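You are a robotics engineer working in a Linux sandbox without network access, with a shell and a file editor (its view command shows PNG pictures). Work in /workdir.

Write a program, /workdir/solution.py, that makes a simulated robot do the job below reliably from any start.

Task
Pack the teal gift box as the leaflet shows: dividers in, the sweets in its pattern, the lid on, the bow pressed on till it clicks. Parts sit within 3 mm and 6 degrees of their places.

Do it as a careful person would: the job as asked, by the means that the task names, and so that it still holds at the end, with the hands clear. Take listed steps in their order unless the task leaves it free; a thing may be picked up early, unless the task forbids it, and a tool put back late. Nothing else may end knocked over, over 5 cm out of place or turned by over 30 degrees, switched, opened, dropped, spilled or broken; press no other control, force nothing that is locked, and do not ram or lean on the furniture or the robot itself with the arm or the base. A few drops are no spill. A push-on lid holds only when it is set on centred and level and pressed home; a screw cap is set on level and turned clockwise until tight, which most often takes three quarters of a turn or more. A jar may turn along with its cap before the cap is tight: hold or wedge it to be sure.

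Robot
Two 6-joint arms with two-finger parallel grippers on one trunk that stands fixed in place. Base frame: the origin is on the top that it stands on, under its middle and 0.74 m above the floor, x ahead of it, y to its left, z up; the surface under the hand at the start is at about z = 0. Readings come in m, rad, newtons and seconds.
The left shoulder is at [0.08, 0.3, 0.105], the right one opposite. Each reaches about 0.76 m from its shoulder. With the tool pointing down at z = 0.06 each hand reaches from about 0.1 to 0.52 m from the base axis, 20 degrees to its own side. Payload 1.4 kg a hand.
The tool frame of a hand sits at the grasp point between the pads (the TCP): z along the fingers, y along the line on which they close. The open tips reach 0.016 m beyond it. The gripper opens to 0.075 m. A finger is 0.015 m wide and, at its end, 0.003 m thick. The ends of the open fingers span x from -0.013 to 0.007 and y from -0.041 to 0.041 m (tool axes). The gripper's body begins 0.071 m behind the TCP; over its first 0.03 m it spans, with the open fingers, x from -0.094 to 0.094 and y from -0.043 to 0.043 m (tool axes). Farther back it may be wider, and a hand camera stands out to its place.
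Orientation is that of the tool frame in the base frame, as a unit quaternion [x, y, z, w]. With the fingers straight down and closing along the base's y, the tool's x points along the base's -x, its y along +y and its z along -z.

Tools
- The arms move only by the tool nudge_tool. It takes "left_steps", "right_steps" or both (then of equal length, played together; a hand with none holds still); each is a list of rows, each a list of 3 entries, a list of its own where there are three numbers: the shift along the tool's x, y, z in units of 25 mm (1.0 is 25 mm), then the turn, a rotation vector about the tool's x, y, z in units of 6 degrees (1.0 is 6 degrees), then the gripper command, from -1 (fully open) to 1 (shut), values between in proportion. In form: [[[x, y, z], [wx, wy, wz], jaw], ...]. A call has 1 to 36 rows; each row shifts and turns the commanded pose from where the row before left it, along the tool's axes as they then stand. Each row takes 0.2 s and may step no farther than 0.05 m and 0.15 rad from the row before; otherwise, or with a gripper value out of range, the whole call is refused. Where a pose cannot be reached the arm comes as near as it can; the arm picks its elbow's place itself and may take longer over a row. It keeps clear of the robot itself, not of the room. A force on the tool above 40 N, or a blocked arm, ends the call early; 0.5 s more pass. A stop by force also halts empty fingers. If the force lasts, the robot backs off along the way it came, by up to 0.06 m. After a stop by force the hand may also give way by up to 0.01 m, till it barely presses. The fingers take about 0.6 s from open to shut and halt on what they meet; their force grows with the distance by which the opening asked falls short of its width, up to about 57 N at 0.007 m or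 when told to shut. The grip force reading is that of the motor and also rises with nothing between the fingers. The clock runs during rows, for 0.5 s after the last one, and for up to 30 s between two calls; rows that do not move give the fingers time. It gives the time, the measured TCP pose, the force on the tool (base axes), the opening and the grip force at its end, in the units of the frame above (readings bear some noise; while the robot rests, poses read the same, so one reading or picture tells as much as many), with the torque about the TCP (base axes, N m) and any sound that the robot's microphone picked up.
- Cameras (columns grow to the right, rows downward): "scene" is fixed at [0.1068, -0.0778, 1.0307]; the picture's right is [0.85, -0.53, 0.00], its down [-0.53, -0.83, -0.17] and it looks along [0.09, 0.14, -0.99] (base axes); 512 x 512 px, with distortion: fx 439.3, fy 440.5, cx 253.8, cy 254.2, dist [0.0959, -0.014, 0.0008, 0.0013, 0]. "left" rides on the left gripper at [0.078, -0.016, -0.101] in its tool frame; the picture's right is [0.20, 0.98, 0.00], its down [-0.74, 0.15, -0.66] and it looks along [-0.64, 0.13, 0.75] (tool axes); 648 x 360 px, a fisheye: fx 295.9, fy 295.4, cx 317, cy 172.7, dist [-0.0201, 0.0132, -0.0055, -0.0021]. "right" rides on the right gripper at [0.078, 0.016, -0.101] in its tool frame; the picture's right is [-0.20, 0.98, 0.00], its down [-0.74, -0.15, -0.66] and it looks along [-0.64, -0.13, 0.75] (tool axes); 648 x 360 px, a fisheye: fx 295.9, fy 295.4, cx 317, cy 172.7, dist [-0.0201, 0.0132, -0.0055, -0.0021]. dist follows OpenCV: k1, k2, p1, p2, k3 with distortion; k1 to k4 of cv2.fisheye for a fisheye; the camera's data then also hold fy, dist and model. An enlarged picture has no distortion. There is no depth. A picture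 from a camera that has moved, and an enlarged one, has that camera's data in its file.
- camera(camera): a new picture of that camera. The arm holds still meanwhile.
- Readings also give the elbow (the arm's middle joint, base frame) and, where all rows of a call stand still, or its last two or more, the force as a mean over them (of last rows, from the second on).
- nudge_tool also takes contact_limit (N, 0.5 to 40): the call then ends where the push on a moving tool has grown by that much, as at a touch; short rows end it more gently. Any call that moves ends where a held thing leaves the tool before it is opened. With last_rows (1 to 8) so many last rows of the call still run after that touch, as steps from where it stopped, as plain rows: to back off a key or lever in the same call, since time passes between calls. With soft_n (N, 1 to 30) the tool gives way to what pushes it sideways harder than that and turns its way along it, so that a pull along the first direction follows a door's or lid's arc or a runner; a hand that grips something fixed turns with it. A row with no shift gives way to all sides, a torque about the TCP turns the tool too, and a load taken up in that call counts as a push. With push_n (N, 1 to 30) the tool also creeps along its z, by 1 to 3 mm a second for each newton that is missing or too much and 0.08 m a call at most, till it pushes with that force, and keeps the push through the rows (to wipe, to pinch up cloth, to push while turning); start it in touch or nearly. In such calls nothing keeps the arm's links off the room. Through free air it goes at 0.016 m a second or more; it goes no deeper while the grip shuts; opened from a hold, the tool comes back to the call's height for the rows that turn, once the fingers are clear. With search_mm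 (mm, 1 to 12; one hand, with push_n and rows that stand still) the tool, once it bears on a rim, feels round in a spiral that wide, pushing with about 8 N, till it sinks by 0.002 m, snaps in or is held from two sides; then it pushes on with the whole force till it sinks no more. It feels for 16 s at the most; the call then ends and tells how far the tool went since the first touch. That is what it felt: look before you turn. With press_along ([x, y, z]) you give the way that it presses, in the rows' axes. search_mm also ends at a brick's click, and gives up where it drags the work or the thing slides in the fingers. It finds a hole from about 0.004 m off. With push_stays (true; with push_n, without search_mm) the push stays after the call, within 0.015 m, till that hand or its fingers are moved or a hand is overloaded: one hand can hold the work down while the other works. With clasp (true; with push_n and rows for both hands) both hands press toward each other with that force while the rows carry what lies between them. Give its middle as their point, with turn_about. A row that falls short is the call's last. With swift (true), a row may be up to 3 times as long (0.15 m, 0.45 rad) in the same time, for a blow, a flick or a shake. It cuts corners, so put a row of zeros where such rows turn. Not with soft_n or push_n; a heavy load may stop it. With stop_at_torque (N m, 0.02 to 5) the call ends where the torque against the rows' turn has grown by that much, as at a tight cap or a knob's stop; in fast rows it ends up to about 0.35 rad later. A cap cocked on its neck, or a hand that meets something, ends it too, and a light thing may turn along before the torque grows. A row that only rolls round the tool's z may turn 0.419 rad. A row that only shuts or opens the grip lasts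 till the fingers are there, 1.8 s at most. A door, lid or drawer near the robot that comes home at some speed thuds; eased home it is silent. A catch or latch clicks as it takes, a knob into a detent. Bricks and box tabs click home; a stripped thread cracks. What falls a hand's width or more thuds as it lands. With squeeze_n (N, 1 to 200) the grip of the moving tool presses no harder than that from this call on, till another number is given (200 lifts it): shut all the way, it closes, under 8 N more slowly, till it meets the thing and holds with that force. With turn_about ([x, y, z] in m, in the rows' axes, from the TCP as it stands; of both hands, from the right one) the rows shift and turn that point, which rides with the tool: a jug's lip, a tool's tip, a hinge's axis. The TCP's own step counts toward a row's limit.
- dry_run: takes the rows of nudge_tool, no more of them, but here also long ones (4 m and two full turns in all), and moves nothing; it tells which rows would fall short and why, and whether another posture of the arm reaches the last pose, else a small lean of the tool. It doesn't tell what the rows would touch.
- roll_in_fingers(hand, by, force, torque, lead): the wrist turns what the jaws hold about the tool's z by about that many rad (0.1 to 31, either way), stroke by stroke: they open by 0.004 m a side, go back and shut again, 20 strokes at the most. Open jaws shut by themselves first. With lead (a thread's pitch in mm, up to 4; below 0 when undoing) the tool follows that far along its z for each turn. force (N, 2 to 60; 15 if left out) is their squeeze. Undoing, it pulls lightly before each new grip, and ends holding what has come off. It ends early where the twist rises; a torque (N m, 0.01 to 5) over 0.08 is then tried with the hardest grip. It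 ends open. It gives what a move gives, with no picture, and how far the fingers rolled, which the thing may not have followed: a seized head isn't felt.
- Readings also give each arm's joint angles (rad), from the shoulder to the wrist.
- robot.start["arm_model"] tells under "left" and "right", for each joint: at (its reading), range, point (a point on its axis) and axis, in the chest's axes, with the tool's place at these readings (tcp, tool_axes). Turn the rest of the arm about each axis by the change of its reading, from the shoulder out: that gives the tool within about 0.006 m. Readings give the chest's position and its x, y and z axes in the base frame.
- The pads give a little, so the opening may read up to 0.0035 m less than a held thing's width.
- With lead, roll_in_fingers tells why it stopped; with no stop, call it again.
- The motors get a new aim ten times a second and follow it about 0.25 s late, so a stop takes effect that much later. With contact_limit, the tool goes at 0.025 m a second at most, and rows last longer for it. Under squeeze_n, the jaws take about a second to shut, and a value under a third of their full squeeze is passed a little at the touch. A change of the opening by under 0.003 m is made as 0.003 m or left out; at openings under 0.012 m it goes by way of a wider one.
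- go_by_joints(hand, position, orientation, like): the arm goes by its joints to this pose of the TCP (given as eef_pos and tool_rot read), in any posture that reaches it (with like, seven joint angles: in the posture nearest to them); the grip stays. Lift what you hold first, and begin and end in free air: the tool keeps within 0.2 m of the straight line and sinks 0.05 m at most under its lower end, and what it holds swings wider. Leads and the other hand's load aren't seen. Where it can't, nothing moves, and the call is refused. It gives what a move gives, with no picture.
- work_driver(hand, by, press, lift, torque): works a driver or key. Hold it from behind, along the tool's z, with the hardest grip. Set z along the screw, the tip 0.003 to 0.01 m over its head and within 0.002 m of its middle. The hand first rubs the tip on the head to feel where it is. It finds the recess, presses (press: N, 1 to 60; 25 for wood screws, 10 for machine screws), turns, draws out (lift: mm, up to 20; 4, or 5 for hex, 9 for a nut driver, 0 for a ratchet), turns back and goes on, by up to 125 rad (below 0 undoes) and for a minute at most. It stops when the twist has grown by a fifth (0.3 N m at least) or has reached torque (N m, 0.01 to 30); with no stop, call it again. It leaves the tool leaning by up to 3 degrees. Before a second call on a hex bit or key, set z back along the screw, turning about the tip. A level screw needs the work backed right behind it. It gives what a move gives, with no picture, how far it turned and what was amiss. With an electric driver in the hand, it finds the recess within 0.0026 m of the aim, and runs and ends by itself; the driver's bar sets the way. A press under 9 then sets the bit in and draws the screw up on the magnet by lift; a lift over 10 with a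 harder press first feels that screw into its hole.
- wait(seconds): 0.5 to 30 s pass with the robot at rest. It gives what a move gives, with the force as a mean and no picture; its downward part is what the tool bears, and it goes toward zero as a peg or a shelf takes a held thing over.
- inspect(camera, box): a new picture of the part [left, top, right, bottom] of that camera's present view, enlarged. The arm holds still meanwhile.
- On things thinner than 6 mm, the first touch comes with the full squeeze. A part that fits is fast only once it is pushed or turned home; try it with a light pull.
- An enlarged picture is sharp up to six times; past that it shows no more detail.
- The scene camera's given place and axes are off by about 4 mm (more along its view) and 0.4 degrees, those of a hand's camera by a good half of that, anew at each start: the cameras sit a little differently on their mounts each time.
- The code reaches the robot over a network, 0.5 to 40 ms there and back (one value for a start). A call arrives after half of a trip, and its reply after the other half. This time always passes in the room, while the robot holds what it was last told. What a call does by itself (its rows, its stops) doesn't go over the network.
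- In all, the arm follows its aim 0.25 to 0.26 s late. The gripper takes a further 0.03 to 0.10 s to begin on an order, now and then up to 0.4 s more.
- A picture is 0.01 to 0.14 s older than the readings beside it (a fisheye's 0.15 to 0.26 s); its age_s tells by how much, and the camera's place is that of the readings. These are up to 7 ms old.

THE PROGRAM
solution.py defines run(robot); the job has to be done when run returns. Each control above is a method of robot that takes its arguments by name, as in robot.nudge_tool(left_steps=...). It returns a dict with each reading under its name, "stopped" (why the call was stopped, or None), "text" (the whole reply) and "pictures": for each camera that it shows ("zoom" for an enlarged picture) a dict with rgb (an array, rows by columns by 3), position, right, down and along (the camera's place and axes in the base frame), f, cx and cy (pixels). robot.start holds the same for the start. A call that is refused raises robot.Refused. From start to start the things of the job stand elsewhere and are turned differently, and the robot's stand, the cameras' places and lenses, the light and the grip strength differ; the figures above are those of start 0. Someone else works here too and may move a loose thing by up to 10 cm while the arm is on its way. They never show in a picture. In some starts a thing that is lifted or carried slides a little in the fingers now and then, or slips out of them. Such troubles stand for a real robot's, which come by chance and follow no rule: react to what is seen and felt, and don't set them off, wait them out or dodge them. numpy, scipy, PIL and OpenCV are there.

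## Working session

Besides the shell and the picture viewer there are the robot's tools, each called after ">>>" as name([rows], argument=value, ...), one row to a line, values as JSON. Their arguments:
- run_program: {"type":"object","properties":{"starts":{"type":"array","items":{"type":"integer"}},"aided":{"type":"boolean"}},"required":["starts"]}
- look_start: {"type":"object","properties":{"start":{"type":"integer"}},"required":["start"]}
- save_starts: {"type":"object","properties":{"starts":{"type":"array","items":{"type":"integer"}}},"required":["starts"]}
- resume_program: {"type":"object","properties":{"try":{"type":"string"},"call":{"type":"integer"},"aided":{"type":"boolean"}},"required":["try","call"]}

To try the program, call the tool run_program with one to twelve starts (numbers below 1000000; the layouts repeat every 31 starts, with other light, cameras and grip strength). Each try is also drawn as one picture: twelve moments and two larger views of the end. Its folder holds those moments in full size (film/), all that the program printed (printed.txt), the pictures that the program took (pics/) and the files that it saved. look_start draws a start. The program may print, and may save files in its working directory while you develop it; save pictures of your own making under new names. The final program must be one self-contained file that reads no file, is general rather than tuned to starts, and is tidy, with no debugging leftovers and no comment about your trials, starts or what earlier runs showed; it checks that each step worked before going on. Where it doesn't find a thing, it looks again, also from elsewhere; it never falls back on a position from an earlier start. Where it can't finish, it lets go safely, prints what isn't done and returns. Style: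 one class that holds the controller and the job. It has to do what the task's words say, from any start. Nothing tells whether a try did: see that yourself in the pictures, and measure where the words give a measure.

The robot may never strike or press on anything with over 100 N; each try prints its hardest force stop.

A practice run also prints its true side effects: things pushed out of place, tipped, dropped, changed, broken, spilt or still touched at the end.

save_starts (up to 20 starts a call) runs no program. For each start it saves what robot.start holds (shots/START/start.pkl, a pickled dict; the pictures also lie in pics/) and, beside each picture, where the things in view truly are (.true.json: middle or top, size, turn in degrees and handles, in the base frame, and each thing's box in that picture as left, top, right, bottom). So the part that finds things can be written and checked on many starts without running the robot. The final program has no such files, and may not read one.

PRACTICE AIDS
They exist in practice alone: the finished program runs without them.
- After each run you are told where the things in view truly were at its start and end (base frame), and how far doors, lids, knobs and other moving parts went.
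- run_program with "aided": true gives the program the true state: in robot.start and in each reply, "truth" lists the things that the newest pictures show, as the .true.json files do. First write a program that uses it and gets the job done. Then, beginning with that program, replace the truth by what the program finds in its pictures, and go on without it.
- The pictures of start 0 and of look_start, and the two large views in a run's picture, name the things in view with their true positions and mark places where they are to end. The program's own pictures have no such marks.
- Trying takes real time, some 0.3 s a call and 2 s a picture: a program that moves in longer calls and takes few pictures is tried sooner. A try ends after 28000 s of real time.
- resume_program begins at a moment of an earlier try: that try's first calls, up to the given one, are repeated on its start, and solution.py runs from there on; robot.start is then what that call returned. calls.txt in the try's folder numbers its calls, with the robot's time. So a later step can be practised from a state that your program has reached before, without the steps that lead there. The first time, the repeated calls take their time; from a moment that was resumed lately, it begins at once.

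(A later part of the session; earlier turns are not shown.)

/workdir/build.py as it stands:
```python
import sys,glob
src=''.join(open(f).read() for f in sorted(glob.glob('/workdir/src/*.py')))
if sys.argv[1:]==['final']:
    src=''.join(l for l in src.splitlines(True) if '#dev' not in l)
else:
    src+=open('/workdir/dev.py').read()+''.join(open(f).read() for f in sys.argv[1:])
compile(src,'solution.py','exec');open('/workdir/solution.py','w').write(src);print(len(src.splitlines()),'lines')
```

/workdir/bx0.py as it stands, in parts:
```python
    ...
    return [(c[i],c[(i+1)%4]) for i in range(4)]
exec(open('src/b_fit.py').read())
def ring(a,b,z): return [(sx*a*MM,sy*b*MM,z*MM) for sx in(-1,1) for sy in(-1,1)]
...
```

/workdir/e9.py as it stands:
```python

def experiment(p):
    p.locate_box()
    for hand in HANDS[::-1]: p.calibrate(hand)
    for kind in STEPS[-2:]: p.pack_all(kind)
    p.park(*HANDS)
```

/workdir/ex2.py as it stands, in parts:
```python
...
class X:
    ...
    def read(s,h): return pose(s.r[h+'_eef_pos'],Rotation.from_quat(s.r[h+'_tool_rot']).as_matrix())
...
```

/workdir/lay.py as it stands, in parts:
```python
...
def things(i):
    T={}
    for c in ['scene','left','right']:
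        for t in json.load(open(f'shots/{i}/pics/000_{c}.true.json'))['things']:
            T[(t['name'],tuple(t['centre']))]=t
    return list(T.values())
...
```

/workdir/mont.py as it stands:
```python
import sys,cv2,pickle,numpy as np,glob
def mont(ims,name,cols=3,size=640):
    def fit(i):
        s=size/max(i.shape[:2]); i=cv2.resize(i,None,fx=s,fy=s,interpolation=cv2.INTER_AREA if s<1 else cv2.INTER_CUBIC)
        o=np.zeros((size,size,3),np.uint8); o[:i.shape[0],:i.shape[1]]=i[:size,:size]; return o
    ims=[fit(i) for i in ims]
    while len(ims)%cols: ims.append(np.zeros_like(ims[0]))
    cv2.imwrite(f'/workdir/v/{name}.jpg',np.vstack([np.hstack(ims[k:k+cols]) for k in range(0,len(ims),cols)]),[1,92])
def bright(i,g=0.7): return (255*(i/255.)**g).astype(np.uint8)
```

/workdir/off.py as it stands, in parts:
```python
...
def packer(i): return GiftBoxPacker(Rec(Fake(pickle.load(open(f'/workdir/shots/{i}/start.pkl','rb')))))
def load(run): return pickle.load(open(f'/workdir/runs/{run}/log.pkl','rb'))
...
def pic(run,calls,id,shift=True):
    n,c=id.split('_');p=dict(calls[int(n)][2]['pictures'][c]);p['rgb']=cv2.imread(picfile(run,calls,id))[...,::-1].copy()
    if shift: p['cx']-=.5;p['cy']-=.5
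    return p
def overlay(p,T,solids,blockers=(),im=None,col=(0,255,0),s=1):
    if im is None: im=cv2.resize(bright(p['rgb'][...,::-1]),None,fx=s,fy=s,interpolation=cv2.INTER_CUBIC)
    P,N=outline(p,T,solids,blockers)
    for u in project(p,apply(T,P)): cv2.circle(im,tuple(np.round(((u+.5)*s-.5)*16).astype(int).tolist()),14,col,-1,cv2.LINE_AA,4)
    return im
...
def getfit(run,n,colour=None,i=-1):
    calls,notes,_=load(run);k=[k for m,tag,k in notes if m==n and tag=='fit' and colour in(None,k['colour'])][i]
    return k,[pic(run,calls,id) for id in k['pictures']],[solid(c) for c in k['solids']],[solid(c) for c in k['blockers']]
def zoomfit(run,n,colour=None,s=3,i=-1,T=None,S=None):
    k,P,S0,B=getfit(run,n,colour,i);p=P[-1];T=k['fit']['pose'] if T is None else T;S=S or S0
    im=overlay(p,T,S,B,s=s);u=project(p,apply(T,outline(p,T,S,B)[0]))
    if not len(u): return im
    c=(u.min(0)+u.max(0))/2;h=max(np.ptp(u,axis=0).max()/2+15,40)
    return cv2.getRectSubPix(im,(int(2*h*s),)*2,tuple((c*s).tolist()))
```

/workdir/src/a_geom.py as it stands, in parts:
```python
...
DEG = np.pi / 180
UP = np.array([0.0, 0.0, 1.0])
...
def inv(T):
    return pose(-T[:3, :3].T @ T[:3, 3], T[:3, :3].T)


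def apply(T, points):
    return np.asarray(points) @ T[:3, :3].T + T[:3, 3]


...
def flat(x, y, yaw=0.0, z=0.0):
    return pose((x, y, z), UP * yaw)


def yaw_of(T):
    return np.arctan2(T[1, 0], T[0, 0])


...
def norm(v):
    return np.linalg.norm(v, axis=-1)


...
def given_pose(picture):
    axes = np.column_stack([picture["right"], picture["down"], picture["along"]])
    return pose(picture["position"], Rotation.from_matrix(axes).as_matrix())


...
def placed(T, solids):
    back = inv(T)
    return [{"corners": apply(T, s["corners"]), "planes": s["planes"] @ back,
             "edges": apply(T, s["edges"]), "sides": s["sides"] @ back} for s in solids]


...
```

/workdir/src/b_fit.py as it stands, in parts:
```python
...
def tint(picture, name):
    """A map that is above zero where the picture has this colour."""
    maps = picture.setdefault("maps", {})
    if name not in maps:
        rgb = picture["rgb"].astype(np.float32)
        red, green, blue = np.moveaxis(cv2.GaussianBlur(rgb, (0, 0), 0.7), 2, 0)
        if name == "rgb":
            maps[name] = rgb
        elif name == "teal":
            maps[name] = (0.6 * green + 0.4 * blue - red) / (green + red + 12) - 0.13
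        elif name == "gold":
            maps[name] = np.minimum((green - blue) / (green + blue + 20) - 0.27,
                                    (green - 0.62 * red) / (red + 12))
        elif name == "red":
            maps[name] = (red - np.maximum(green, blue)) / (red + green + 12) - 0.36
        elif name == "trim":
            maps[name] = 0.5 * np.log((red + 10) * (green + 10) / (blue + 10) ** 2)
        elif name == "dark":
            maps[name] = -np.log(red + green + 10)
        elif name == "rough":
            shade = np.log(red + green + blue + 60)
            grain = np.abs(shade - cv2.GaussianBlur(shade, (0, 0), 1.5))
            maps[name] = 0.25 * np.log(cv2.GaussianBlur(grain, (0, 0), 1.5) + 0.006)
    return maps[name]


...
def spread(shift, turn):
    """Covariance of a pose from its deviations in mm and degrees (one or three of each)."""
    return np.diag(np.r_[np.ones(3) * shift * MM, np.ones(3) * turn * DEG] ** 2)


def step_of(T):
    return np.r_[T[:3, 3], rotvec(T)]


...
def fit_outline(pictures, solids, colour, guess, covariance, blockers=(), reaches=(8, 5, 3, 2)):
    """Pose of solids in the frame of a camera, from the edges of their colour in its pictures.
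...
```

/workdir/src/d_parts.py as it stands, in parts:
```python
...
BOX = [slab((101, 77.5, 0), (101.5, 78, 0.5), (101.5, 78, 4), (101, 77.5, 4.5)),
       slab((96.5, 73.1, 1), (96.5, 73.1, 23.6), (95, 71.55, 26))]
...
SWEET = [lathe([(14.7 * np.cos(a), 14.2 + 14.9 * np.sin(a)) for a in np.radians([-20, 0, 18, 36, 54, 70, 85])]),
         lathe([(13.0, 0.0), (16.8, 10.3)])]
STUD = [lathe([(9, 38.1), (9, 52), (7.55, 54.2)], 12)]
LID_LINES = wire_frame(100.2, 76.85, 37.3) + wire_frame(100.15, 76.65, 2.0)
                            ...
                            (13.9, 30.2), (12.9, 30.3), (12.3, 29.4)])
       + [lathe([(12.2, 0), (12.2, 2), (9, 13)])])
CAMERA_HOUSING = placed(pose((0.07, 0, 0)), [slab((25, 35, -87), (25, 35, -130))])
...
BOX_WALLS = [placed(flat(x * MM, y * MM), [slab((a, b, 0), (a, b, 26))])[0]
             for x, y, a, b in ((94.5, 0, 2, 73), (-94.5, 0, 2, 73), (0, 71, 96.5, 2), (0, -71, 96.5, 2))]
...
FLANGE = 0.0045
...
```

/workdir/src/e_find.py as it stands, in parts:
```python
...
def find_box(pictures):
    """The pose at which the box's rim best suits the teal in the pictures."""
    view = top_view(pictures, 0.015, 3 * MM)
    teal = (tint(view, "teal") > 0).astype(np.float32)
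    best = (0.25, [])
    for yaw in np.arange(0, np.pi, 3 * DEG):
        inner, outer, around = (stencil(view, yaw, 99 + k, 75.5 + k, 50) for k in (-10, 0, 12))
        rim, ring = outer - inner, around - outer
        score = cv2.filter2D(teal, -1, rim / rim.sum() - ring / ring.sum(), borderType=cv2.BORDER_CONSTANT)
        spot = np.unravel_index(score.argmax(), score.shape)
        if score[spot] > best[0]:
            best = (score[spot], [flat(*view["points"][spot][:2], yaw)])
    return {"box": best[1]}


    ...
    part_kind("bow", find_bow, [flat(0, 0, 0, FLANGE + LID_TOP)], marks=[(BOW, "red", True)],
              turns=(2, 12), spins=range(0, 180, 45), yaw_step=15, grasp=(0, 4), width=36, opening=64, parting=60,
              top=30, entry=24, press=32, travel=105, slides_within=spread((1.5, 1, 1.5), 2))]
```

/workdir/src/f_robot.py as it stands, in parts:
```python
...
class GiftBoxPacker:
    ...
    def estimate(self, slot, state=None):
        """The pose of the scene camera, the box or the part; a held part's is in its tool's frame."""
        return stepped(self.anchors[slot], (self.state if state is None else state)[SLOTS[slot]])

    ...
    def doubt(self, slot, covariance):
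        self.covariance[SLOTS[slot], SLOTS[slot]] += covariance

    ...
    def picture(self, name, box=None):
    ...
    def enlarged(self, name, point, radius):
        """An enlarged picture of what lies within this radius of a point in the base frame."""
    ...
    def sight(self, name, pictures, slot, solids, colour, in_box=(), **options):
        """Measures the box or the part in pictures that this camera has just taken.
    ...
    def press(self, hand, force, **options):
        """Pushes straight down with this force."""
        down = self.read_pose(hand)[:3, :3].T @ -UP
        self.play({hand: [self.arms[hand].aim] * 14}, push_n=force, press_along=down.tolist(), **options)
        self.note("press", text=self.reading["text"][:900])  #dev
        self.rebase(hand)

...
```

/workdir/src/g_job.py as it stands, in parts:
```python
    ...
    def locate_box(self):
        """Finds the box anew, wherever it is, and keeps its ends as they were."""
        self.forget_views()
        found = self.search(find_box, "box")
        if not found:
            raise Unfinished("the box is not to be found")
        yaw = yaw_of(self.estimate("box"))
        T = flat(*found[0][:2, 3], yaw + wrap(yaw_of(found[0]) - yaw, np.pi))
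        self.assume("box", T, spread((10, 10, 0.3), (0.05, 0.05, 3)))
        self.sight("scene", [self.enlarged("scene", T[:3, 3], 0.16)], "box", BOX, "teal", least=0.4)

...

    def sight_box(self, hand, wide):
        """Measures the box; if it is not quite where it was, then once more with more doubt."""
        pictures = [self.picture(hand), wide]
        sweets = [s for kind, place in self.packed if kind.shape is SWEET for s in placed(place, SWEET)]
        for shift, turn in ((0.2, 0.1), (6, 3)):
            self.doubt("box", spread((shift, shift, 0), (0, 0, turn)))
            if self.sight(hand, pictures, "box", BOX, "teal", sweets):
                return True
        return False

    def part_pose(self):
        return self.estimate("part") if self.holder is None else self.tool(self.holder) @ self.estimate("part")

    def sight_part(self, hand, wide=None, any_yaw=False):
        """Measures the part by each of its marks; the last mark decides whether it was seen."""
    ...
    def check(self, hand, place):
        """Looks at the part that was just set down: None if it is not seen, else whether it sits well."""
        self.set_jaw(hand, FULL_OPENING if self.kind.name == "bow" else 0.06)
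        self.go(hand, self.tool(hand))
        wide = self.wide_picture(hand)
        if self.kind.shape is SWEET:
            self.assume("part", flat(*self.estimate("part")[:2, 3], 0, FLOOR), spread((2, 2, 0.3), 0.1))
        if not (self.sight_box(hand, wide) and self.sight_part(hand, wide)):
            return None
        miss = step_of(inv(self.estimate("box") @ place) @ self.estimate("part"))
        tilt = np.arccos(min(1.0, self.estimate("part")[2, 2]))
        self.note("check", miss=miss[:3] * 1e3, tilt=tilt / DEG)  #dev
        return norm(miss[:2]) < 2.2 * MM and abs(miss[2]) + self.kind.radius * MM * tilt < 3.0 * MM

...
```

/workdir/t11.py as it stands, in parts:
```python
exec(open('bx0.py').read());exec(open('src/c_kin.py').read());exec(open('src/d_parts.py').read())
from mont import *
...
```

>>> run_program(starts=[31,38])

```text
start 31: the program ran to its end; ended at 721 s after 451 calls; force stops 0; side effects: none; picture: runs/016_start31/film.png
truly, at the start (base frame, m): teal gift box middle [0.16, 0.069, 0.013], turned 81.0 degrees; long divider middle [0.168, 0.349, 0.017], turned -69.0 degrees; long divider middle [0.201, 0.362, 0.017], turned -69.0 degrees; short divider middle [0.234, 0.375, 0.017], turned -69.0 degrees; short divider middle [0.266, 0.387, 0.017], turned -69.0 degrees; short divider middle [0.299, 0.4, 0.017], turned -69.0 degrees; chocolate sweet middle [0.179, -0.108, 0.019], turned -86.0 degrees; chocolate sweet middle [0.183, -0.168, 0.019], turned -49.0 degrees; chocolate sweet middle [0.187, -0.228, 0.019], turned -12.0 degrees; chocolate sweet middle [0.192, -0.288, 0.019], turned 25.0 degrees; coconut sweet middle [0.239, -0.104, 0.019], turned -49.0 degrees; coconut sweet middle [0.243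, -0.164, 0.019], turned -12.0 degrees; coconut sweet middle [0.247, -0.223, 0.019], turned 25.0 degrees; coconut sweet middle [0.252, -0.283, 0.019], turned 62.0 degrees; pink sweet middle [0.299, -0.099, 0.019], turned -12.0 degrees; pink sweet middle [0.303, -0.159, 0.019], turned 25.0 degrees
truly, at the end (base frame, m): teal gift box middle [0.16, 0.069, 0.013], turned 81.0 degrees; long divider middle [0.168, 0.349, 0.017], turned -69.0 degrees; long divider middle [0.201, 0.362, 0.017], turned -69.0 degrees; short divider middle [0.234, 0.375, 0.017], turned -69.0 degrees; short divider middle [0.266, 0.387, 0.017], turned -69.0 degrees; short divider middle [0.299, 0.4, 0.017], turned -69.0 degrees; chocolate sweet middle [0.179, -0.108, 0.019], turned -86.0 degrees; chocolate sweet middle [0.183, -0.168, 0.019], turned -49.0 degrees; chocolate sweet middle [0.187, -0.228, 0.019], turned -12.0 degrees; chocolate sweet middle [0.192, -0.288, 0.019], turned 25.0 degrees; coconut sweet middle [0.239, -0.104, 0.019], turned -49.0 degrees; coconut sweet middle [0.243, -0.164, 0.019], turned -12.0 degrees; coconut sweet middle [0.247, -0.223, 0.019], turned 25.0 degrees; coconut sweet middle [0.252, -0.283, 0.019], turned 62.0 degrees; pink sweet middle [0.299, -0.099, 0.019], turned -12.0 degrees; pink sweet middle [0.303, -0.159, 0.019], turned 25.0 degrees
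n(places)} of the {kind.name} parts could not be placed")
<run_path>.Unfinished: 1 of the bow parts could not be placed

real 784 s cpu 57

start 38: the program ran to its end; ended at 182 s after 96 calls; force stops 0; side effects: gift bow is still touched; picture: runs/016_start38/film.png
truly, at the start (base frame, m): teal gift box middle [0.228, 0.124, 0.013], turned 77.0 degrees; long divider middle [0.184, 0.367, 0.017], turned -87.0 degrees; long divider middle [0.219, 0.369, 0.017], turned -87.0 degrees; short divider middle [0.253, 0.371, 0.017], turned -87.0 degrees; short divider middle [0.288, 0.373, 0.017], turned -87.0 degrees; short divider middle [0.323, 0.375, 0.017], turned -87.0 degrees; chocolate sweet middle [0.239, -0.107, 0.019], turned -91.0 degrees; chocolate sweet middle [0.238, -0.167, 0.019], turned -54.0 degrees; chocolate sweet middle [0.237, -0.227, 0.019], turned -17.0 degrees; chocolate sweet middle [0.236, -0.287, 0.019], turned 20.0 degrees; coconut sweet middle [0.299, -0.108, 0.019], turned -54.0 degrees; coconut sweet middle [0.298, -0.168, 0.019], turned -17.0 degrees; coconut sweet middle [0.297, -0.228, 0.019], turned 20.0 degrees; coconut sweet middle [0.296, -0.288, 0.019], turned 57.0 degrees; pink sweet middle [0.359, -0.109, 0.019], turned -17.0 degrees; pink sweet middle [0.358, -0.169, 0.019], turned 20.0 degrees
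truly, at the end (base frame, m): teal gift box middle [0.228, 0.124, 0.013], turned 77.0 degrees; long divider middle [0.184, 0.367, 0.017], turned -87.0 degrees; long divider middle [0.219, 0.369, 0.017], turned -87.0 degrees; short divider middle [0.253, 0.371, 0.017], turned -87.0 degrees; short divider middle [0.288, 0.373, 0.017], turned -87.0 degrees; short divider middle [0.323, 0.375, 0.017], turned -87.0 degrees; chocolate sweet middle [0.239, -0.107, 0.019], turned -91.0 degrees; chocolate sweet middle [0.238, -0.167, 0.019], turned -54.0 degrees; chocolate sweet middle [0.237, -0.227, 0.019], turned -17.0 degrees; chocolate sweet middle [0.236, -0.287, 0.019], turned 20.0 degrees; coconut sweet middle [0.299, -0.108, 0.019], turned -54.0 degrees; coconut sweet middle [0.298, -0.168, 0.019], turned -17.0 degrees; coconut sweet middle [0.297, -0.228, 0.019], turned 20.0 degrees; coconut sweet middle [0.296, -0.288, 0.019], turned 57.0 degrees; pink sweet middle [0.359, -0.109, 0.019], turned -17.0 degrees; pink sweet middle [0.358, -0.169, 0.019], turned 20.0 degrees
pt/tools/robot_link.py", line 53, in _answer
Refused: 32 is not a number from 1 to 30

real 190 s cpu 12
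```

```bash
cd /workdir && cat > lg.sh <<'E'
#!/bin/bash
# lg.sh run from to : compact log
awk -v a=${2:-0} -v b=${3:-99999} '$1>=a && $1<=b' runs/$1/log.txt | sed -E 's/ sd \[.*//; s/[0-9]+_(zoom|left|right) //; s/ +/ /g; s/\[ /[/g; s/ \]/]/g' | grep -vE "${4:-NOTHING}" | cut -c1-${W:-200}
E
chmod +x lg.sh; W=700 ./lg.sh 016_start38 34 | head -60
```

```text
35 t92 fit dark share 0.71 n 87 d [0. 0. -0.3] [-0. -0.2 0.]
36 t92 fit teal share 0.98 n 336 d [-1. 0. -0.9] [-0.6 0.8 -0.]
36 t92 search name=lid looks=1 found=[[438.0, 61.0]]
36 t92 plan kind=lid hand=left cost=3.248 grasp=[1.9 -1.9 56.6] [-162.2 67.2 14.2] source=[438.5 61. 0.] [0. 0. 180.] index=0
38 t100 fit gold share 1.00 n 70 d [1.8 0.1 -1.] [-0.1 -0.1 -0.2]
39 t100 fit trim share 0.92 n 931 d [0.1 0. 0.4] [0.3 0.1 -0.1]
41 t107 fit gold share 1.00 n 63 d [0.6 0.3 -0.] [-0. -0.1 0.]
42 t107 fit trim share 0.96 n 832 d [0.1 -0.1 0.3] [0.1 -0. -0.]
42 t107 settle miss=[-1. 0.1 2.9 -0. -0.4 -0.3] error=2.439
44 t110 fit gold share 1.00 n 63 d [0.2 -0.1 -0.2] [-0. -0. 0.]
45 t110 fit trim share 0.95 n 821 d [0.1 -0.4 0.2] [0.1 -0. -0.2]
45 t110 settle miss=[0.5 -1.3 0.5 -0.3 -0.3 0.] error=2.262
47 t114 fit gold share 1.00 n 64 d [-0. 0.3 -0.2] [0. 0. 0.]
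48 t114 fit trim share 0.96 n 853 d [-0.1 -0.1 0.1] [-0. 0.1 0.]
48 t114 settle miss=[-0.7 0.6 -2.1 0.3 0.3 -0.] error=2.087
49 t116 down miss=[-0.5 1.1 -3.] part=[436.7 61.3 0.1] [0. -0. -97.7] F=[0.1, -1.0, 0.5]
50 t117 grip opening=16.8 F=56.4 held=[1.5 -0. 2.8] [-0. 0.3 -0.]
54 t125 fit teal share 0.66 n 240 d [-0.5 -0.7 1.] [0.1 -0.1 0.2]
55 t125 fit gold share 1.00 n 27 d [-0.1 -0. -0.1] [-0. 0.1 -0.]
55 t125 fit trim share 0.79 n 670 d [-0.1 -0.6 0.6] [-0. 0. 0.1]
58 t129 fit teal share 0.68 n 210 d [-0.3 0.7 -0.1] [-0. -0. 0.1]
59 t129 fit gold share 1.00 n 27 d [-0. 0.4 -0.5] [-0.2 0.1 -0.]
59 t129 fit trim share 0.90 n 761 d [0. -0.3 0.3] [0.2 -0.1 -0.]
59 t129 settle miss=[-1.3 1. 0.1 0.4 0.1 0.] error=2.395
62 t132 fit teal share 0.69 n 210 d [-0. 0.3 -0.] [-0. 0.1 -0.2]
63 t132 fit gold share 1.00 n 27 d [-0. 0.3 -0.4] [-0.1 0.1 -0.]
63 t132 fit trim share 0.89 n 751 d [0.1 -0.3 0.3] [0.2 -0.1 0.]
63 t132 settle miss=[-0.7 -0.8 -1.2 -0.2 -0. 0.] error=1.641
66 t135 fit teal share 0.70 n 215 d [-0.4 0.3 -0.1] [-0. 0. -0.]
67 t135 fit gold share 1.00 n 27 d [-0. 0.3 -0.3] [-0.2 0.1 -0.]
67 t135 fit trim share 0.90 n 761 d [-0. -0.3 0.2] [0.2 -0. -0.]
67 t135 settle miss=[-0.7 0.9 0.4 -0.1 0.1 0.2] error=1.56
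70 t138 fit teal share 0.68 n 210 d [0.5 -0.1 0.2] [0. -0. 0.1]
71 t138 fit gold share 1.00 n 27 d [-0. 0.3 -0.3] [-0.1 0.1 -0.]
71 t138 fit trim share 0.89 n 757 d [-0. -0.3 0.2] [0.2 -0.1 -0.]
71 t138 settle miss=[0.2 0.2 -0.6 -0. -0. -0.] error=0.443
71 t138 held held=[9.2 0. 58.7] [104.5 -136.1 -9.3] opening=16.8
72 t142 down miss=[0.1 0.1 -0.2] F=[-0.3, -1.5, -2.0]
73 t145 press text=t: 145.0
73 t145 pressed miss=[0.1 0.4 0.7] F=[0.8, -3.0, 11.6] clicked=False
78 t152 fit teal share 0.55 n 174 d [-0.3 0.3 -0.5] [-0. 0.1 0.]
79 t152 fit gold share 1.00 n 62 d [0.1 0.1 0.7] [-0. 0.1 0.1]
79 t152 fit trim share 0.93 n 324 d [-0.1 -0.5 0.] [-0.3 0.1 -0.3]
79 t152 check miss=[-0.7 -0.2 0.1] tilt=0.255
79 t152 search name=bow looks=1 found=[[394.0, 250.0]]
79 t152 plan kind=bow hand=left cost=0.023 grasp=[-0. 0. 19.8] [0. 180. 0.] source=[394. 249.5 0.] [0. 0. 0.] index=0
81 t159 fit red share 0.74 n 140 d [0.4 0. -0.6] [-0. 0.3 -0.1]
83 t163 fit red share 0.75 n 147 d [-0.1 -0.1 -0.2] [0.4 0.2 -0.1]
83 t163 settle miss=[0.6 0.8 -1.7 0.2 0.1 -0.1] error=1.34
84 t165 down miss=[-2.5 0.3 -0.5] part=[393.8 252.2 -0.1] [0. 0. 12.5] F=[4.1, -1.0, 1.4]
85 t167 grip opening=43.3 F=56.2 held=[2.2 0. 0.3] [0. 0.3 0.]
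89 t176 fit teal share 0.55 n 192 d [-0. 0.3 0.2] [-0. 0.3 0.]
90 t176 fit red share 0.73 n 108 d [-0.2 -0.1 0.8] [-0.3 -0.7 0.]
93 t179 fit teal share 0.60 n 206 d [-0.4 0.6 0.] [0.1 -0.1 -0.1]
94 t179 fit red share 0.73 n 105 d [-0. -0. 0.] [-0.1 0.1 -0.]
94 t179 settle miss=[-0.2 -0.4 -0.8 0.1 0.1 -0.1] error=0.575
94 t179 held held=[2.5 -0.1 19.3] [0.1 179.7 0.6] opening=43.3
95 t182 down miss=[-0.6 0.4 -1.8] F=[-2.3, 1.2, 1.3]
```

```bash
cd /workdir && ./lg.sh 016_start31 34 140 'fit teal' | head -60
```

```text
35 t92 fit dark share 0.67 n 82 d [0. 0.1 -0.2] [-0. -0.1 0.]
36 t92 search name=lid looks=1 found=[[407.0, 129.0]]
36 t92 plan kind=lid hand=left cost=3.123 grasp=[-0. -0. 56.8] [-68.9 166.3 0.] source=[406.5 129. 0.] [0. 0. 180.] index=0
39 t105 fit gold share 1.00 n 68 d [-0.7 1.9 -4.1] [-0.2 -0.1 0.3]
40 t105 fit trim share 0.48 n 327 d [-0.3 -1.4 1.2] [0.8 0.4 0.]
42 t115 fit gold share 1.00 n 62 d [3.7 -1.5 -2.3] [-0. 0.1 0.]
43 t115 fit trim share 0.75 n 740 d [-0.7 -0.4 0.6] [0. 0.2 -0.3]
43 t115 settle miss=[-2.8 -4.1 -1. 0.3 -0.1 -0.2] error=5.797
45 t118 fit gold share 1.00 n 62 d [0.1 0.7 -0.5] [0. -0. 0.]
46 t118 fit trim share 0.76 n 773 d [-0.1 -0.5 0.2] [0.2 0.1 0.2]
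46 t118 settle miss=[0.2 -0.6 -0.3 -0.1 -0.4 0.2] error=1.451
47 t120 down miss=[-0.4 1.1 -2.2] part=[406.8 127.8 0.3] [0. -0. -88.2] F=[0.5, 0.0, 0.1]
48 t121 grip opening=17.0 F=56.4 held=[1.2 0. 1.8] [0. 0.5 -0.]
53 t130 fit gold share 1.00 n 24 d [0.3 0.3 -0.2] [-0.2 0.1 0.]
53 t130 fit trim share 0.61 n 589 d [-0.1 0. 0.] [0.4 -0.2 0.3]
57 t133 fit gold share 1.00 n 24 d [0.2 0.1 -0.1] [-0.1 0. 0.]
57 t133 fit trim share 0.61 n 587 d [-0.1 -0.1 -0.1] [0.3 -0.1 0.1]
57 t133 settle miss=[-1.1 -1.2 0. -0.1 0.6 -0.3] error=2.769
61 t137 fit gold share 1.00 n 24 d [0.1 0.1 -0.] [-0.1 0.1 -0.]
61 t137 fit trim share 0.62 n 604 d [-0.3 -0.3 0.1] [-0.1 -0. -0.1]
61 t137 settle miss=[-0. 0.3 0.2 0. -0.1 0.2] error=0.785
61 t137 held held=[8.5 0.1 58.] [64.7 -157.4 -5.8] opening=17.0
62 t140 down miss=[0.4 -0.1 -0.9] F=[0.8, -0.7, -2.0]
63 t143 press text=t: 143.2
63 t143 pressed miss=[0.6 0.2 0.3] F=[1.3, -1.3, 11.3] clicked=False
69 t149 fit gold share 0.97 n 59 d [-0.3 0.5 0.4] [-0. 0.3 0.2]
69 t149 fit trim share 0.64 n 281 d [-0.6 -0.1 0.2] [-0. 0.3 -0.1]
69 t149 check miss=[-0.1 -0.2 0.3] tilt=0.267
69 t149 search name=bow looks=1 found=[[415.0, 339.0]]
69 t149 plan kind=bow hand=left cost=0.014 grasp=[-0. 0. 19.8] [0. 180. 0.] source=[415.1 339.4 0.] [0. 0. 0.] index=0
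72 t159 fit red share 0.80 n 141 d [0.3 0. -0.1] [0.6 0.1 0.4]
74 t165 fit red share 0.77 n 150 d [0.7 -0.8 -0.6] [0.4 0.1 0.1]
74 t165 settle miss=[-0.1 -0.4 -2. 0.3 0.6 -0.3] error=0.84
75 t168 down miss=[0.5 0.5 -1.7] part=[419.2 339.7 -0.] [0. 0. 32.] F=[-2.9, -0.3, 0.0]
76 t170 grip opening=43.5 F=56.1 held=[-0.5 0. 1.7] [0. 0.2 0.]
82 t181 fit red share 0.76 n 109 d [-0.1 0.1 0.6] [0.3 -0.1 0.2]
86 t184 fit red share 0.77 n 110 d [-0.1 0. 0.1] [0. 0.3 0.1]
86 t184 settle miss=[-2.4 1.7 2. 0. 0.7 -0.4] error=3.352
89 t187 search name=box looks=0 found=[]
98 t195 search name=box looks=1 found=[[209.0, 60.0]]
103 t205 search name=box looks=0 found=[]
112 t211 search name=box looks=1 found=[[209.0, 57.0]]
116 t220 search name=box looks=0 found=[]
125 t226 search name=box looks=1 found=[[209.0, 57.0]]
126 t226 failed fetched=('left', 0)
130 t236 search name=bow looks=0 found=[]
140 t246 search name=bow looks=1 found=[[418.0, 338.0]]
140 t246 plan kind=bow hand=left cost=4.076 grasp=[-0. -0. 19.8] [-68.9 166.3 0.] source=[417.8 337.8 0.] [0. 0. 0.] index=0
```

```bash
cd /workdir && ./lg.sh 016_start31 50 103 | grep teal; cat > t.py <<'E'
exec(open('off.py').read())
run='016_start31';calls,notes,_=load(run)
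ims=[]
for n in (60,88):
    k,P,S,B=getfit(run,n,'teal');ims.append(overlay(P[1],k['fit']['pose'],S,B))
ims.append(cv2.cvtColor(np.clip(tint(P[1],'teal')*800+128,0,255).astype(np.uint8),cv2.COLOR_GRAY2BGR))
ims.append(zoomfit(run,86,'red'))
p=pic(run,calls,'099_zoom');ims.append(bright(p['rgb'][...,::-1]));ims.append(cv2.cvtColor(np.clip(tint(p,'teal')*800+128,0,255).astype(np.uint8),cv2.COLOR_GRAY2BGR))
mont(ims,'a',3,560)
E
python t.py
```

```text
52 t130 fit teal share 0.62 n 224 d [-0.5 -0. 0.8] [0.3 0.5 0.1]
56 t133 fit teal share 0.79 n 278 d [0. 0.4 0.] [0.1 -0. -0.]
60 t137 fit teal share 0.67 n 241 d [0.1 -0. 0.2] [0. 0. 0.1]
68 t149 fit teal share 0.66 n 262 d [-0.4 0.9 -0.2] [-0. 0. -0.1]
81 t181 fit teal share 0.66 n 212 d [-1.1 -3.2 -3.2] [0.6 0.9 -0.1]
85 t184 fit teal share 0.63 n 248 d [1.6 2.1 2.4] [0.5 -0.4 0.1]
89 t187 fit teal share 0.54 n 183 d [0.3 -0.1 0.1] [0.1 0.1 0.1]
89 t187 fit teal share 0.54 n 183 d [0.3 -0.1 0.1] [0.1 0.1 0.1]
99 t195 fit teal share 0.34 n 118 d [-22.4 -16.4 -0.] [-0. 0. -2.9]
103 t205 fit teal share 0.00 n 0 d [0. 0. 0.] [0. 0. 0.]
103 t205 fit teal share 0.00 n 0 d [0. 0. 0.] [0. 0. 0.]Traceback (most recent call last):
  File "/workdir/t.py", line 5, in <module>
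    k,P,S,B=getfit(run,n,'teal');ims.append(overlay(P[1],k['fit']['pose'],S,B))
            ~~~~~~^^^^^^^^^^^^^^
  File "<string>", line 41, in getfit
IndexError: list index out of range
```

View /workdir/v/a.jpg

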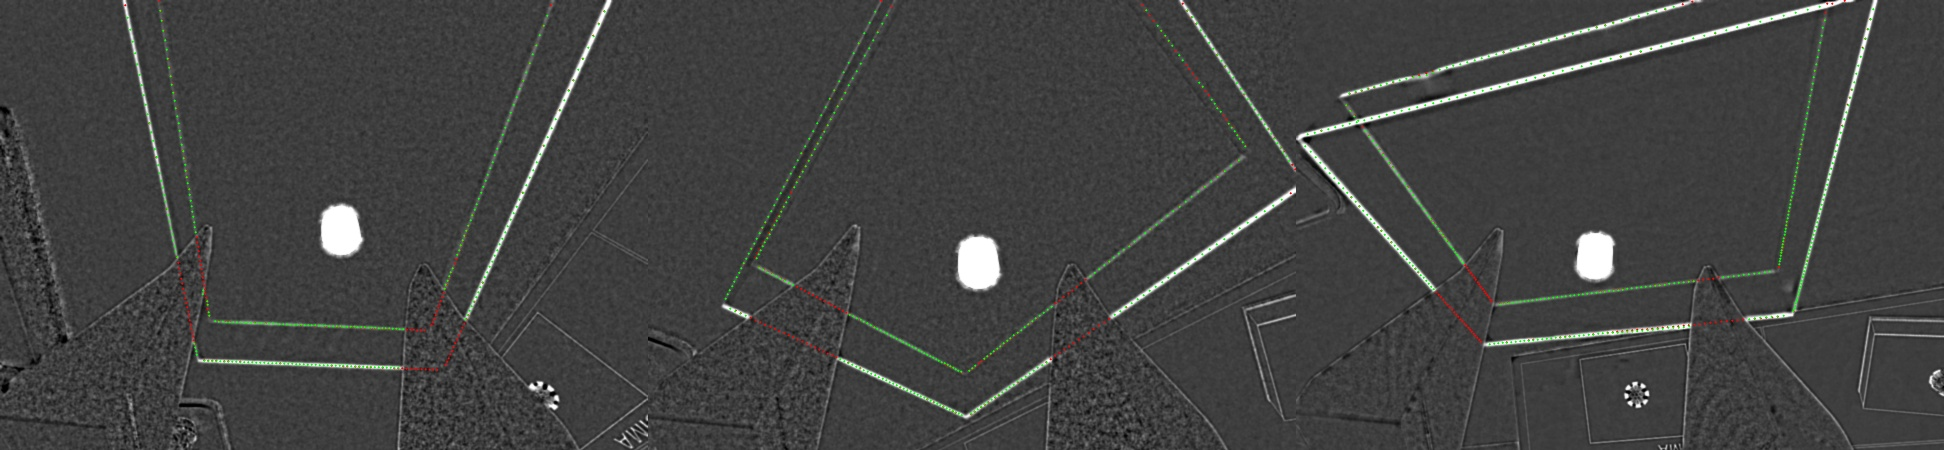

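```bash
cd /workdir && sed -i 's/(60,88)/(60,85)/' t.py && python t.py
```

```text
(no output)
```

View /workdir/v/a.jpg

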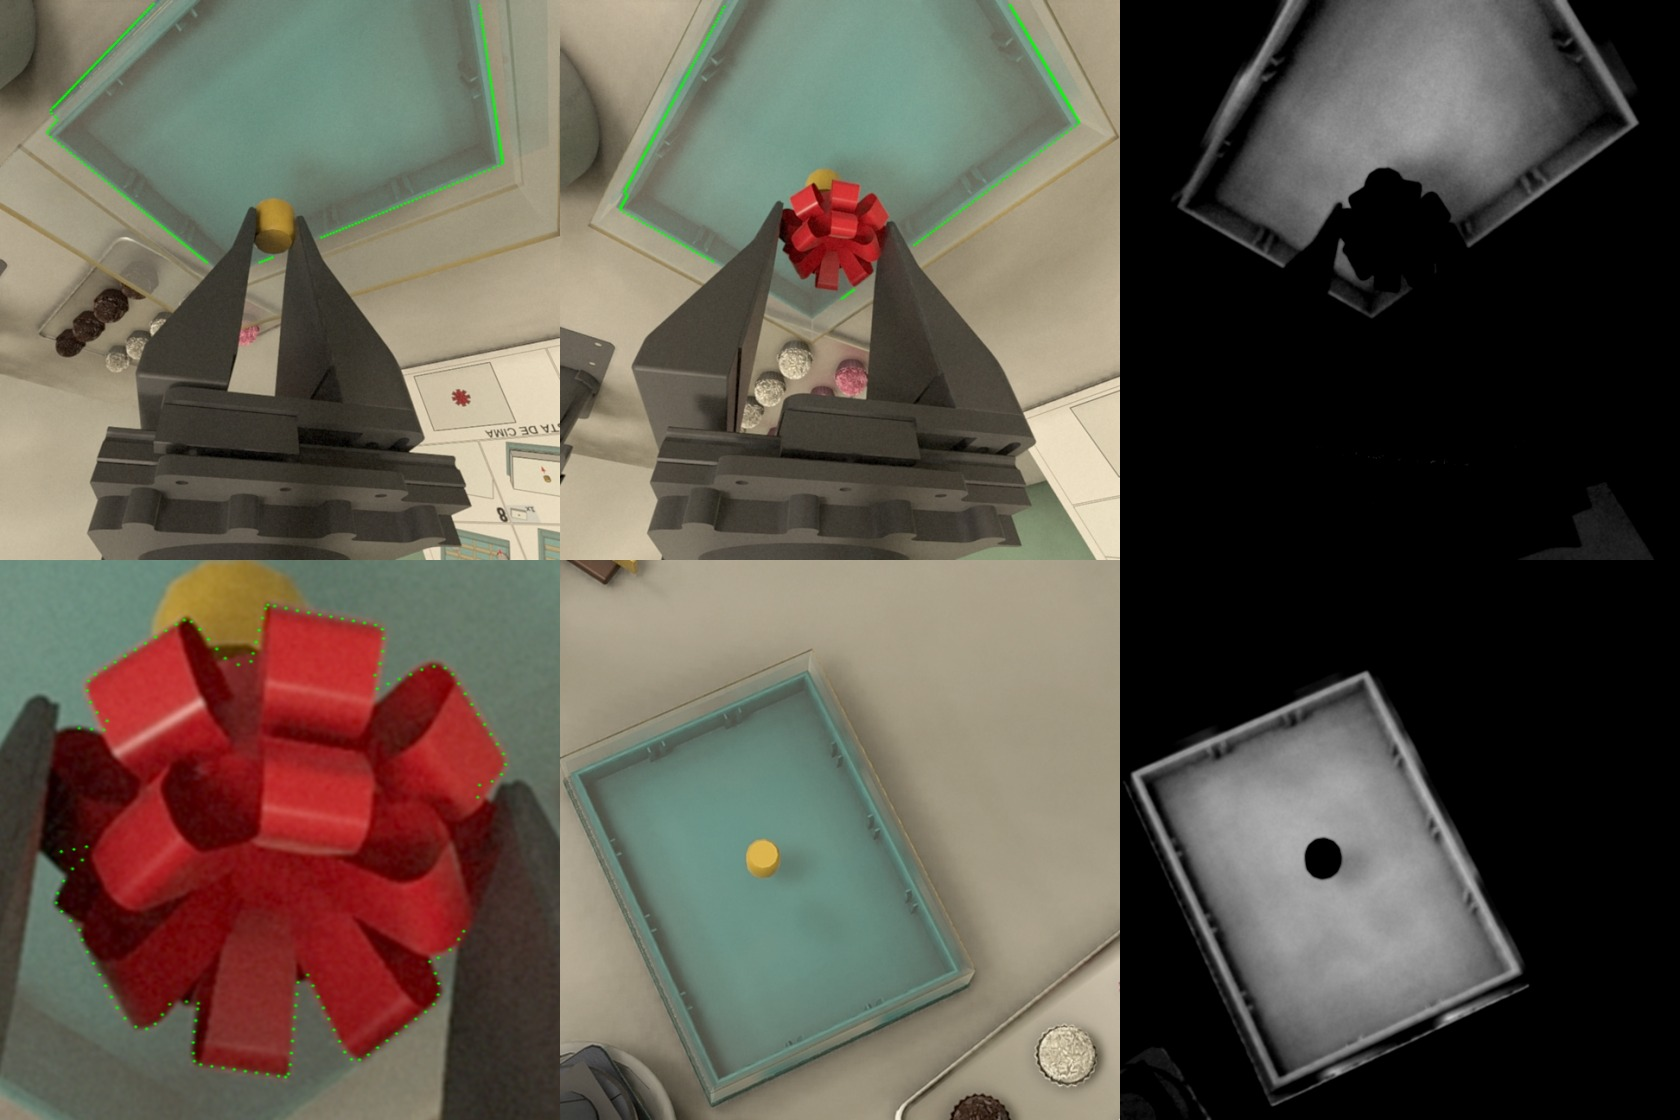

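```bash
cd /workdir && python - <<'E'
def sub(f,*pairs):
    s=open(f).read()
    for a,b in zip(pairs[::2],pairs[1::2]):
        assert s.count(a)==1,(f,a,s.count(a));s=s.replace(a,b)
    open(f,'w').write(s)
import inspect
open('ed.py','w').write('''def sub(f,*pairs):
    f='/workdir/src/'+f if '/' not in f else f
    s=open(f).read()
    for a,b in zip(pairs[::2],pairs[1::2]):
        assert s.count(a)==1,(f,a,s.count(a));s=s.replace(a,b)
    open(f,'w').write(s)
def between(f,a,b,new):
    f='/workdir/src/'+f;s=open(f).read();i=s.index(a);j=s.index(b,i+1) if b else len(s);open(f,'w').write(s[:i]+new+s[j:])
''')
from ed import *
sub('b_fit.py','''        elif name == "gold":''','''        elif name == "veiled teal":
            teal = tint(picture, "teal")
            maps[name] = 2 * (teal - np.median(teal[(teal < -0.05) & (green >= np.median(green))]) - 0.06)
        elif name == "gold":''')
sub('e_find.py','teal = (tint(view, "teal") > 0).astype','teal = (tint(view, "veiled teal") > 0).astype','width=36,','width=45,','press=32','press=30')
sub('d_parts.py','(12.2, 0), (12.2, 2), (9, 13)','(12.2, 0), (14.5, 1.7), (9, 13)')
between('g_job.py','    def sight_box','    def part_pose','''    def box_marks(self):
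        """The solids by which the box is measured, and their colour: its lid's lines once that is on."""
        for kind, place in self.packed:
            if kind.name == "lid":
                return placed(place, LID_LINES), "trim"
        return BOX, "veiled teal" if self.kind.name == "lid" else "teal"

    def sight_box(self, hand, wide):
        """Measures the box; if it is not quite where it was, then once more with more doubt."""
        pictures = [self.picture(hand), wide]
        sweets = [s for kind, place in self.packed if kind.shape is SWEET for s in placed(place, SWEET)]
        for shift, turn in ((0.2, 0.1), (6, 3)):
            self.doubt("box", spread((shift, shift, 0), (0, 0, turn)))
            if self.sight(hand, pictures, "box", *self.box_marks(), sweets, least=0.5):
                return True
        return False

''')
sub('g_job.py','0.16)], "box", BOX, "teal", least=0.4)','0.16)], "box", *self.box_marks(), least=0.4)')
sub('f_robot.py','self.reading["text"][:900]','self.reading["text"][:1200].replace("\\n"," | ")')
E
python build.py; cat > t.py <<'E'
exec(open('off.py').read())
for run,ns in (('016_start31',(52,56,60,68,81,85,89)),('016_start38',(54,58,62,78,89,93))):
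  for n in ns:
    k,P,S,B=getfit(run,n,'teal',0);o=''
    for S2,c in ((S,'teal'),(S,'veiled teal'),(placed(flat(0,0,0,FLANGE),LID_LINES),'trim')):
        f=fit_outline(P,S2,c,k['guess'],2*k['prior'],B);d=step_of(inv(k['guess'])@f['pose']);o+=' | %.2f %s'%(f['share'],d[:3]*1e3)
    print(n,o)
calls=load('016_start31')[0];p=packer(0);P=[pic('016_start31',calls,'%03d_zoom'%n) for n in range(91,99) if calls[n][2]['pictures']]
for q in P:q['camera']=given_pose(q)
print([(T[:2,3]*1e3,yaw_of(T)/DEG) for T in find_box(P)['box']])
from lay import things
for i in range(31):
    q=dict(packer(i).robot.start['pictures']['scene']);q['camera']=given_pose(q);b=things(i)[0]
    print([round(float(norm(T[:2,3]-b['centre'][:2]))*1e3) for T in find_box([q])['box']],end='')
E
python t.py
```

```text
1487 lines
52  | 0.62 [-0.5 -0.   0.8] | 0.99 [-0.5 -0.   0.8] | 0.29 [ 5.5  6.7 -1.3]
56  | 0.79 [0.  0.4 0. ] | 1.00 [ 0.   0.4 -0. ] | 0.46 [ 1.8 -2.  -2.8]
60  | 0.67 [ 0.1 -0.   0.2] | 0.97 [ 0.1 -0.   0.1] | 0.40 [-0.2 -0.3 -2.6]
68  | 0.66 [-0.4  0.9 -0.2] | 0.85 [-0.4  0.9 -0.2] | 0.30 [-0.3  0.6  0. ]
81  | 0.66 [-1.1 -3.2 -3.2] | 0.62 [2.1 0.6 0.7] | 0.30 [ 1.3 -0.4 -0. ]
85  | 0.63 [1.6 2.1 2.4] | 0.45 [1.5 2.7 2.8] | 0.22 [-4.2 -1.6 -2.1]
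89  | 0.54 [ 0.3 -0.1  0.1] | 0.51 [0.2 0.9 0.7] | 0.40 [0.5 2.  1.8]
54  | 0.66 [-0.5 -0.7  1. ] | 0.98 [-0.4 -0.6  0.7] | 0.31 [-4.   3.9 -8. ]
58  | 0.68 [-0.3  0.7 -0.1] | 1.00 [-0.1  1.1 -0.1] | 0.53 [-1.6 -1.  -2.5]
62  | 0.69 [-0.   0.3 -0. ] | 1.00 [ 0.1  0.5 -0. ] | 0.53 [ 1.2  0.  -1.3]
78  | 0.55 [-0.3  0.3 -0.5] | 0.99 [-0.3  0.2 -0.5] | 0.45 [-1.2  0.4 -0.4]
89  | 0.55 [-0.   0.3  0.2] | 0.83 [0.  0.3 0.1] | 0.54 [-0.8  0.6  0.3]
93  | 0.60 [-0.4  0.6  0. ] | 0.89 [-0.3  0.4 -0. ] | 0.46 [-1.1  0.1 -0.1]
[(array([145.5,  71.5]), np.float64(81.00000000000001))]
[4][9][11][22][8][2][6][5][11][8][8][17][6][7][5][33][13][6][7][5][3][6][95][13][12][5][12][5][3][2][12]
```

```bash
cd /workdir && cat > t.py <<'E'
exec(open('off.py').read())
ims=[]
for run,ns in (('016_start31',(85,)),('016_start38',(93,))):
  for n in ns:
    k,P,S,B=getfit(run,n,'teal',0);S2=placed(flat(0,0,0,FLANGE),LID_LINES);B2=B+placed(k['guess'],BOX_WALLS)
    for Q in (P,P[1:]):
        f=fit_outline(Q,S2,'trim',k['guess'],2*k['prior'],B2);print(f['share'],step_of(inv(k['guess'])@f['pose'])*1e3)
    g=tint(P[1],'trim');r=g-cv2.medianBlur(np.clip(g*200+100,0,255).astype(np.uint8),15)/200.+.5
    im=cv2.cvtColor(np.clip(r*800+60,0,255).astype(np.uint8),cv2.COLOR_GRAY2BGR)
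    ims+=[im.copy(),overlay(P[1],f['pose'],S2,B2),cv2.cvtColor(np.clip(tint(P[1],'veiled teal')*500+128,0,255).astype(np.uint8),cv2.COLOR_GRAY2BGR)]
ims=[i[:420] for i in ims]
cv2.imwrite('v/a.jpg',np.vstack([np.hstack(ims[:3]),np.hstack(ims[3:])]))
E
python t.py
```

```text
0.36802575107296137 [  2.    0.6   1.8  23.8 -14.8  12.3]
0.24554183813443073 [  2.    0.3   1.5  26.  -10.4   8.2]
0.7538035961272476 [-1.   0.1 -0.   7.6  4.6 -2.4]
0.6679920477137177 [-1.  -0.2 -0.  11.4  3.9 -1.7]
```

View /workdir/v/a.jpg

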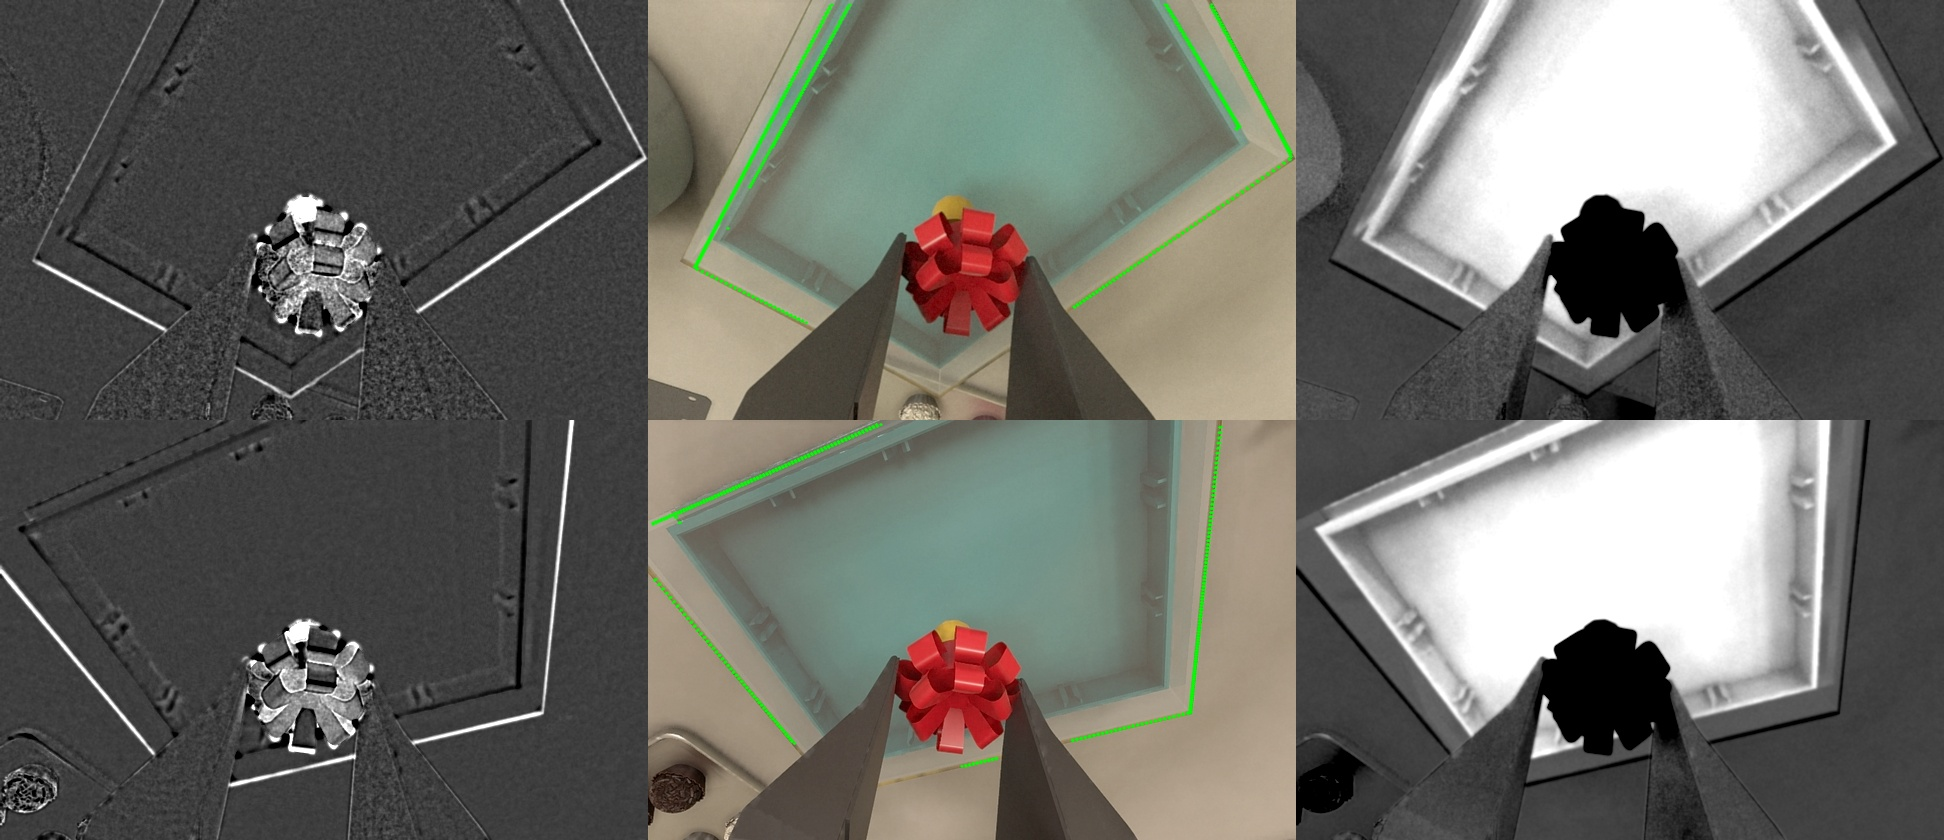

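```bash
cd /workdir && python - <<'E'
from ed import *
between('g_job.py','    def box_marks','    def part_pose','''    def box_mark(self):
        """The solids by which the box is measured, and their colour: its lid's stud once that is on."""
        for kind, place in self.packed:
            if kind.name == "lid":
                return placed(place, STUD), "gold"
        return BOX, "veiled teal" if self.kind.name == "lid" else "teal"

    def sight_box(self, hand, wide):
        """Measures the box; if it is not quite where it was, then once more with more doubt."""
        solids, colour = self.box_mark()
        pictures = ([self.picture(hand), wide] if solids is BOX else
                    [self.enlarged(hand, apply(self.estimate("box"), UP * 0.05), 0.07)])
        sweets = [s for kind, place in self.packed if kind.shape is SWEET for s in placed(place, SWEET)]
        for shift, turn in ((0.2, 0.1), (6, 3)):
            self.doubt("box", spread((shift, shift, 0), (0, 0, turn)))
            if self.sight(hand, pictures, "box", solids, colour, sweets, least=0.5):
                return True
        return False

''')
sub('g_job.py','*self.box_marks(), least=0.4)','*self.box_mark(), least=0.4)',
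'''        if not (self.sight_box(hand, wide) and self.sight_part(hand, wide)):
            return None
''','''        if self.kind.name != "bow":
            self.sight_box(hand, wide)
        if not self.sight_part(hand, wide):
            return None
''')
sub('e_find.py','top=30, entry=24','top=30, entry=34')
E
python build.py
```

```text
1491 lines
```

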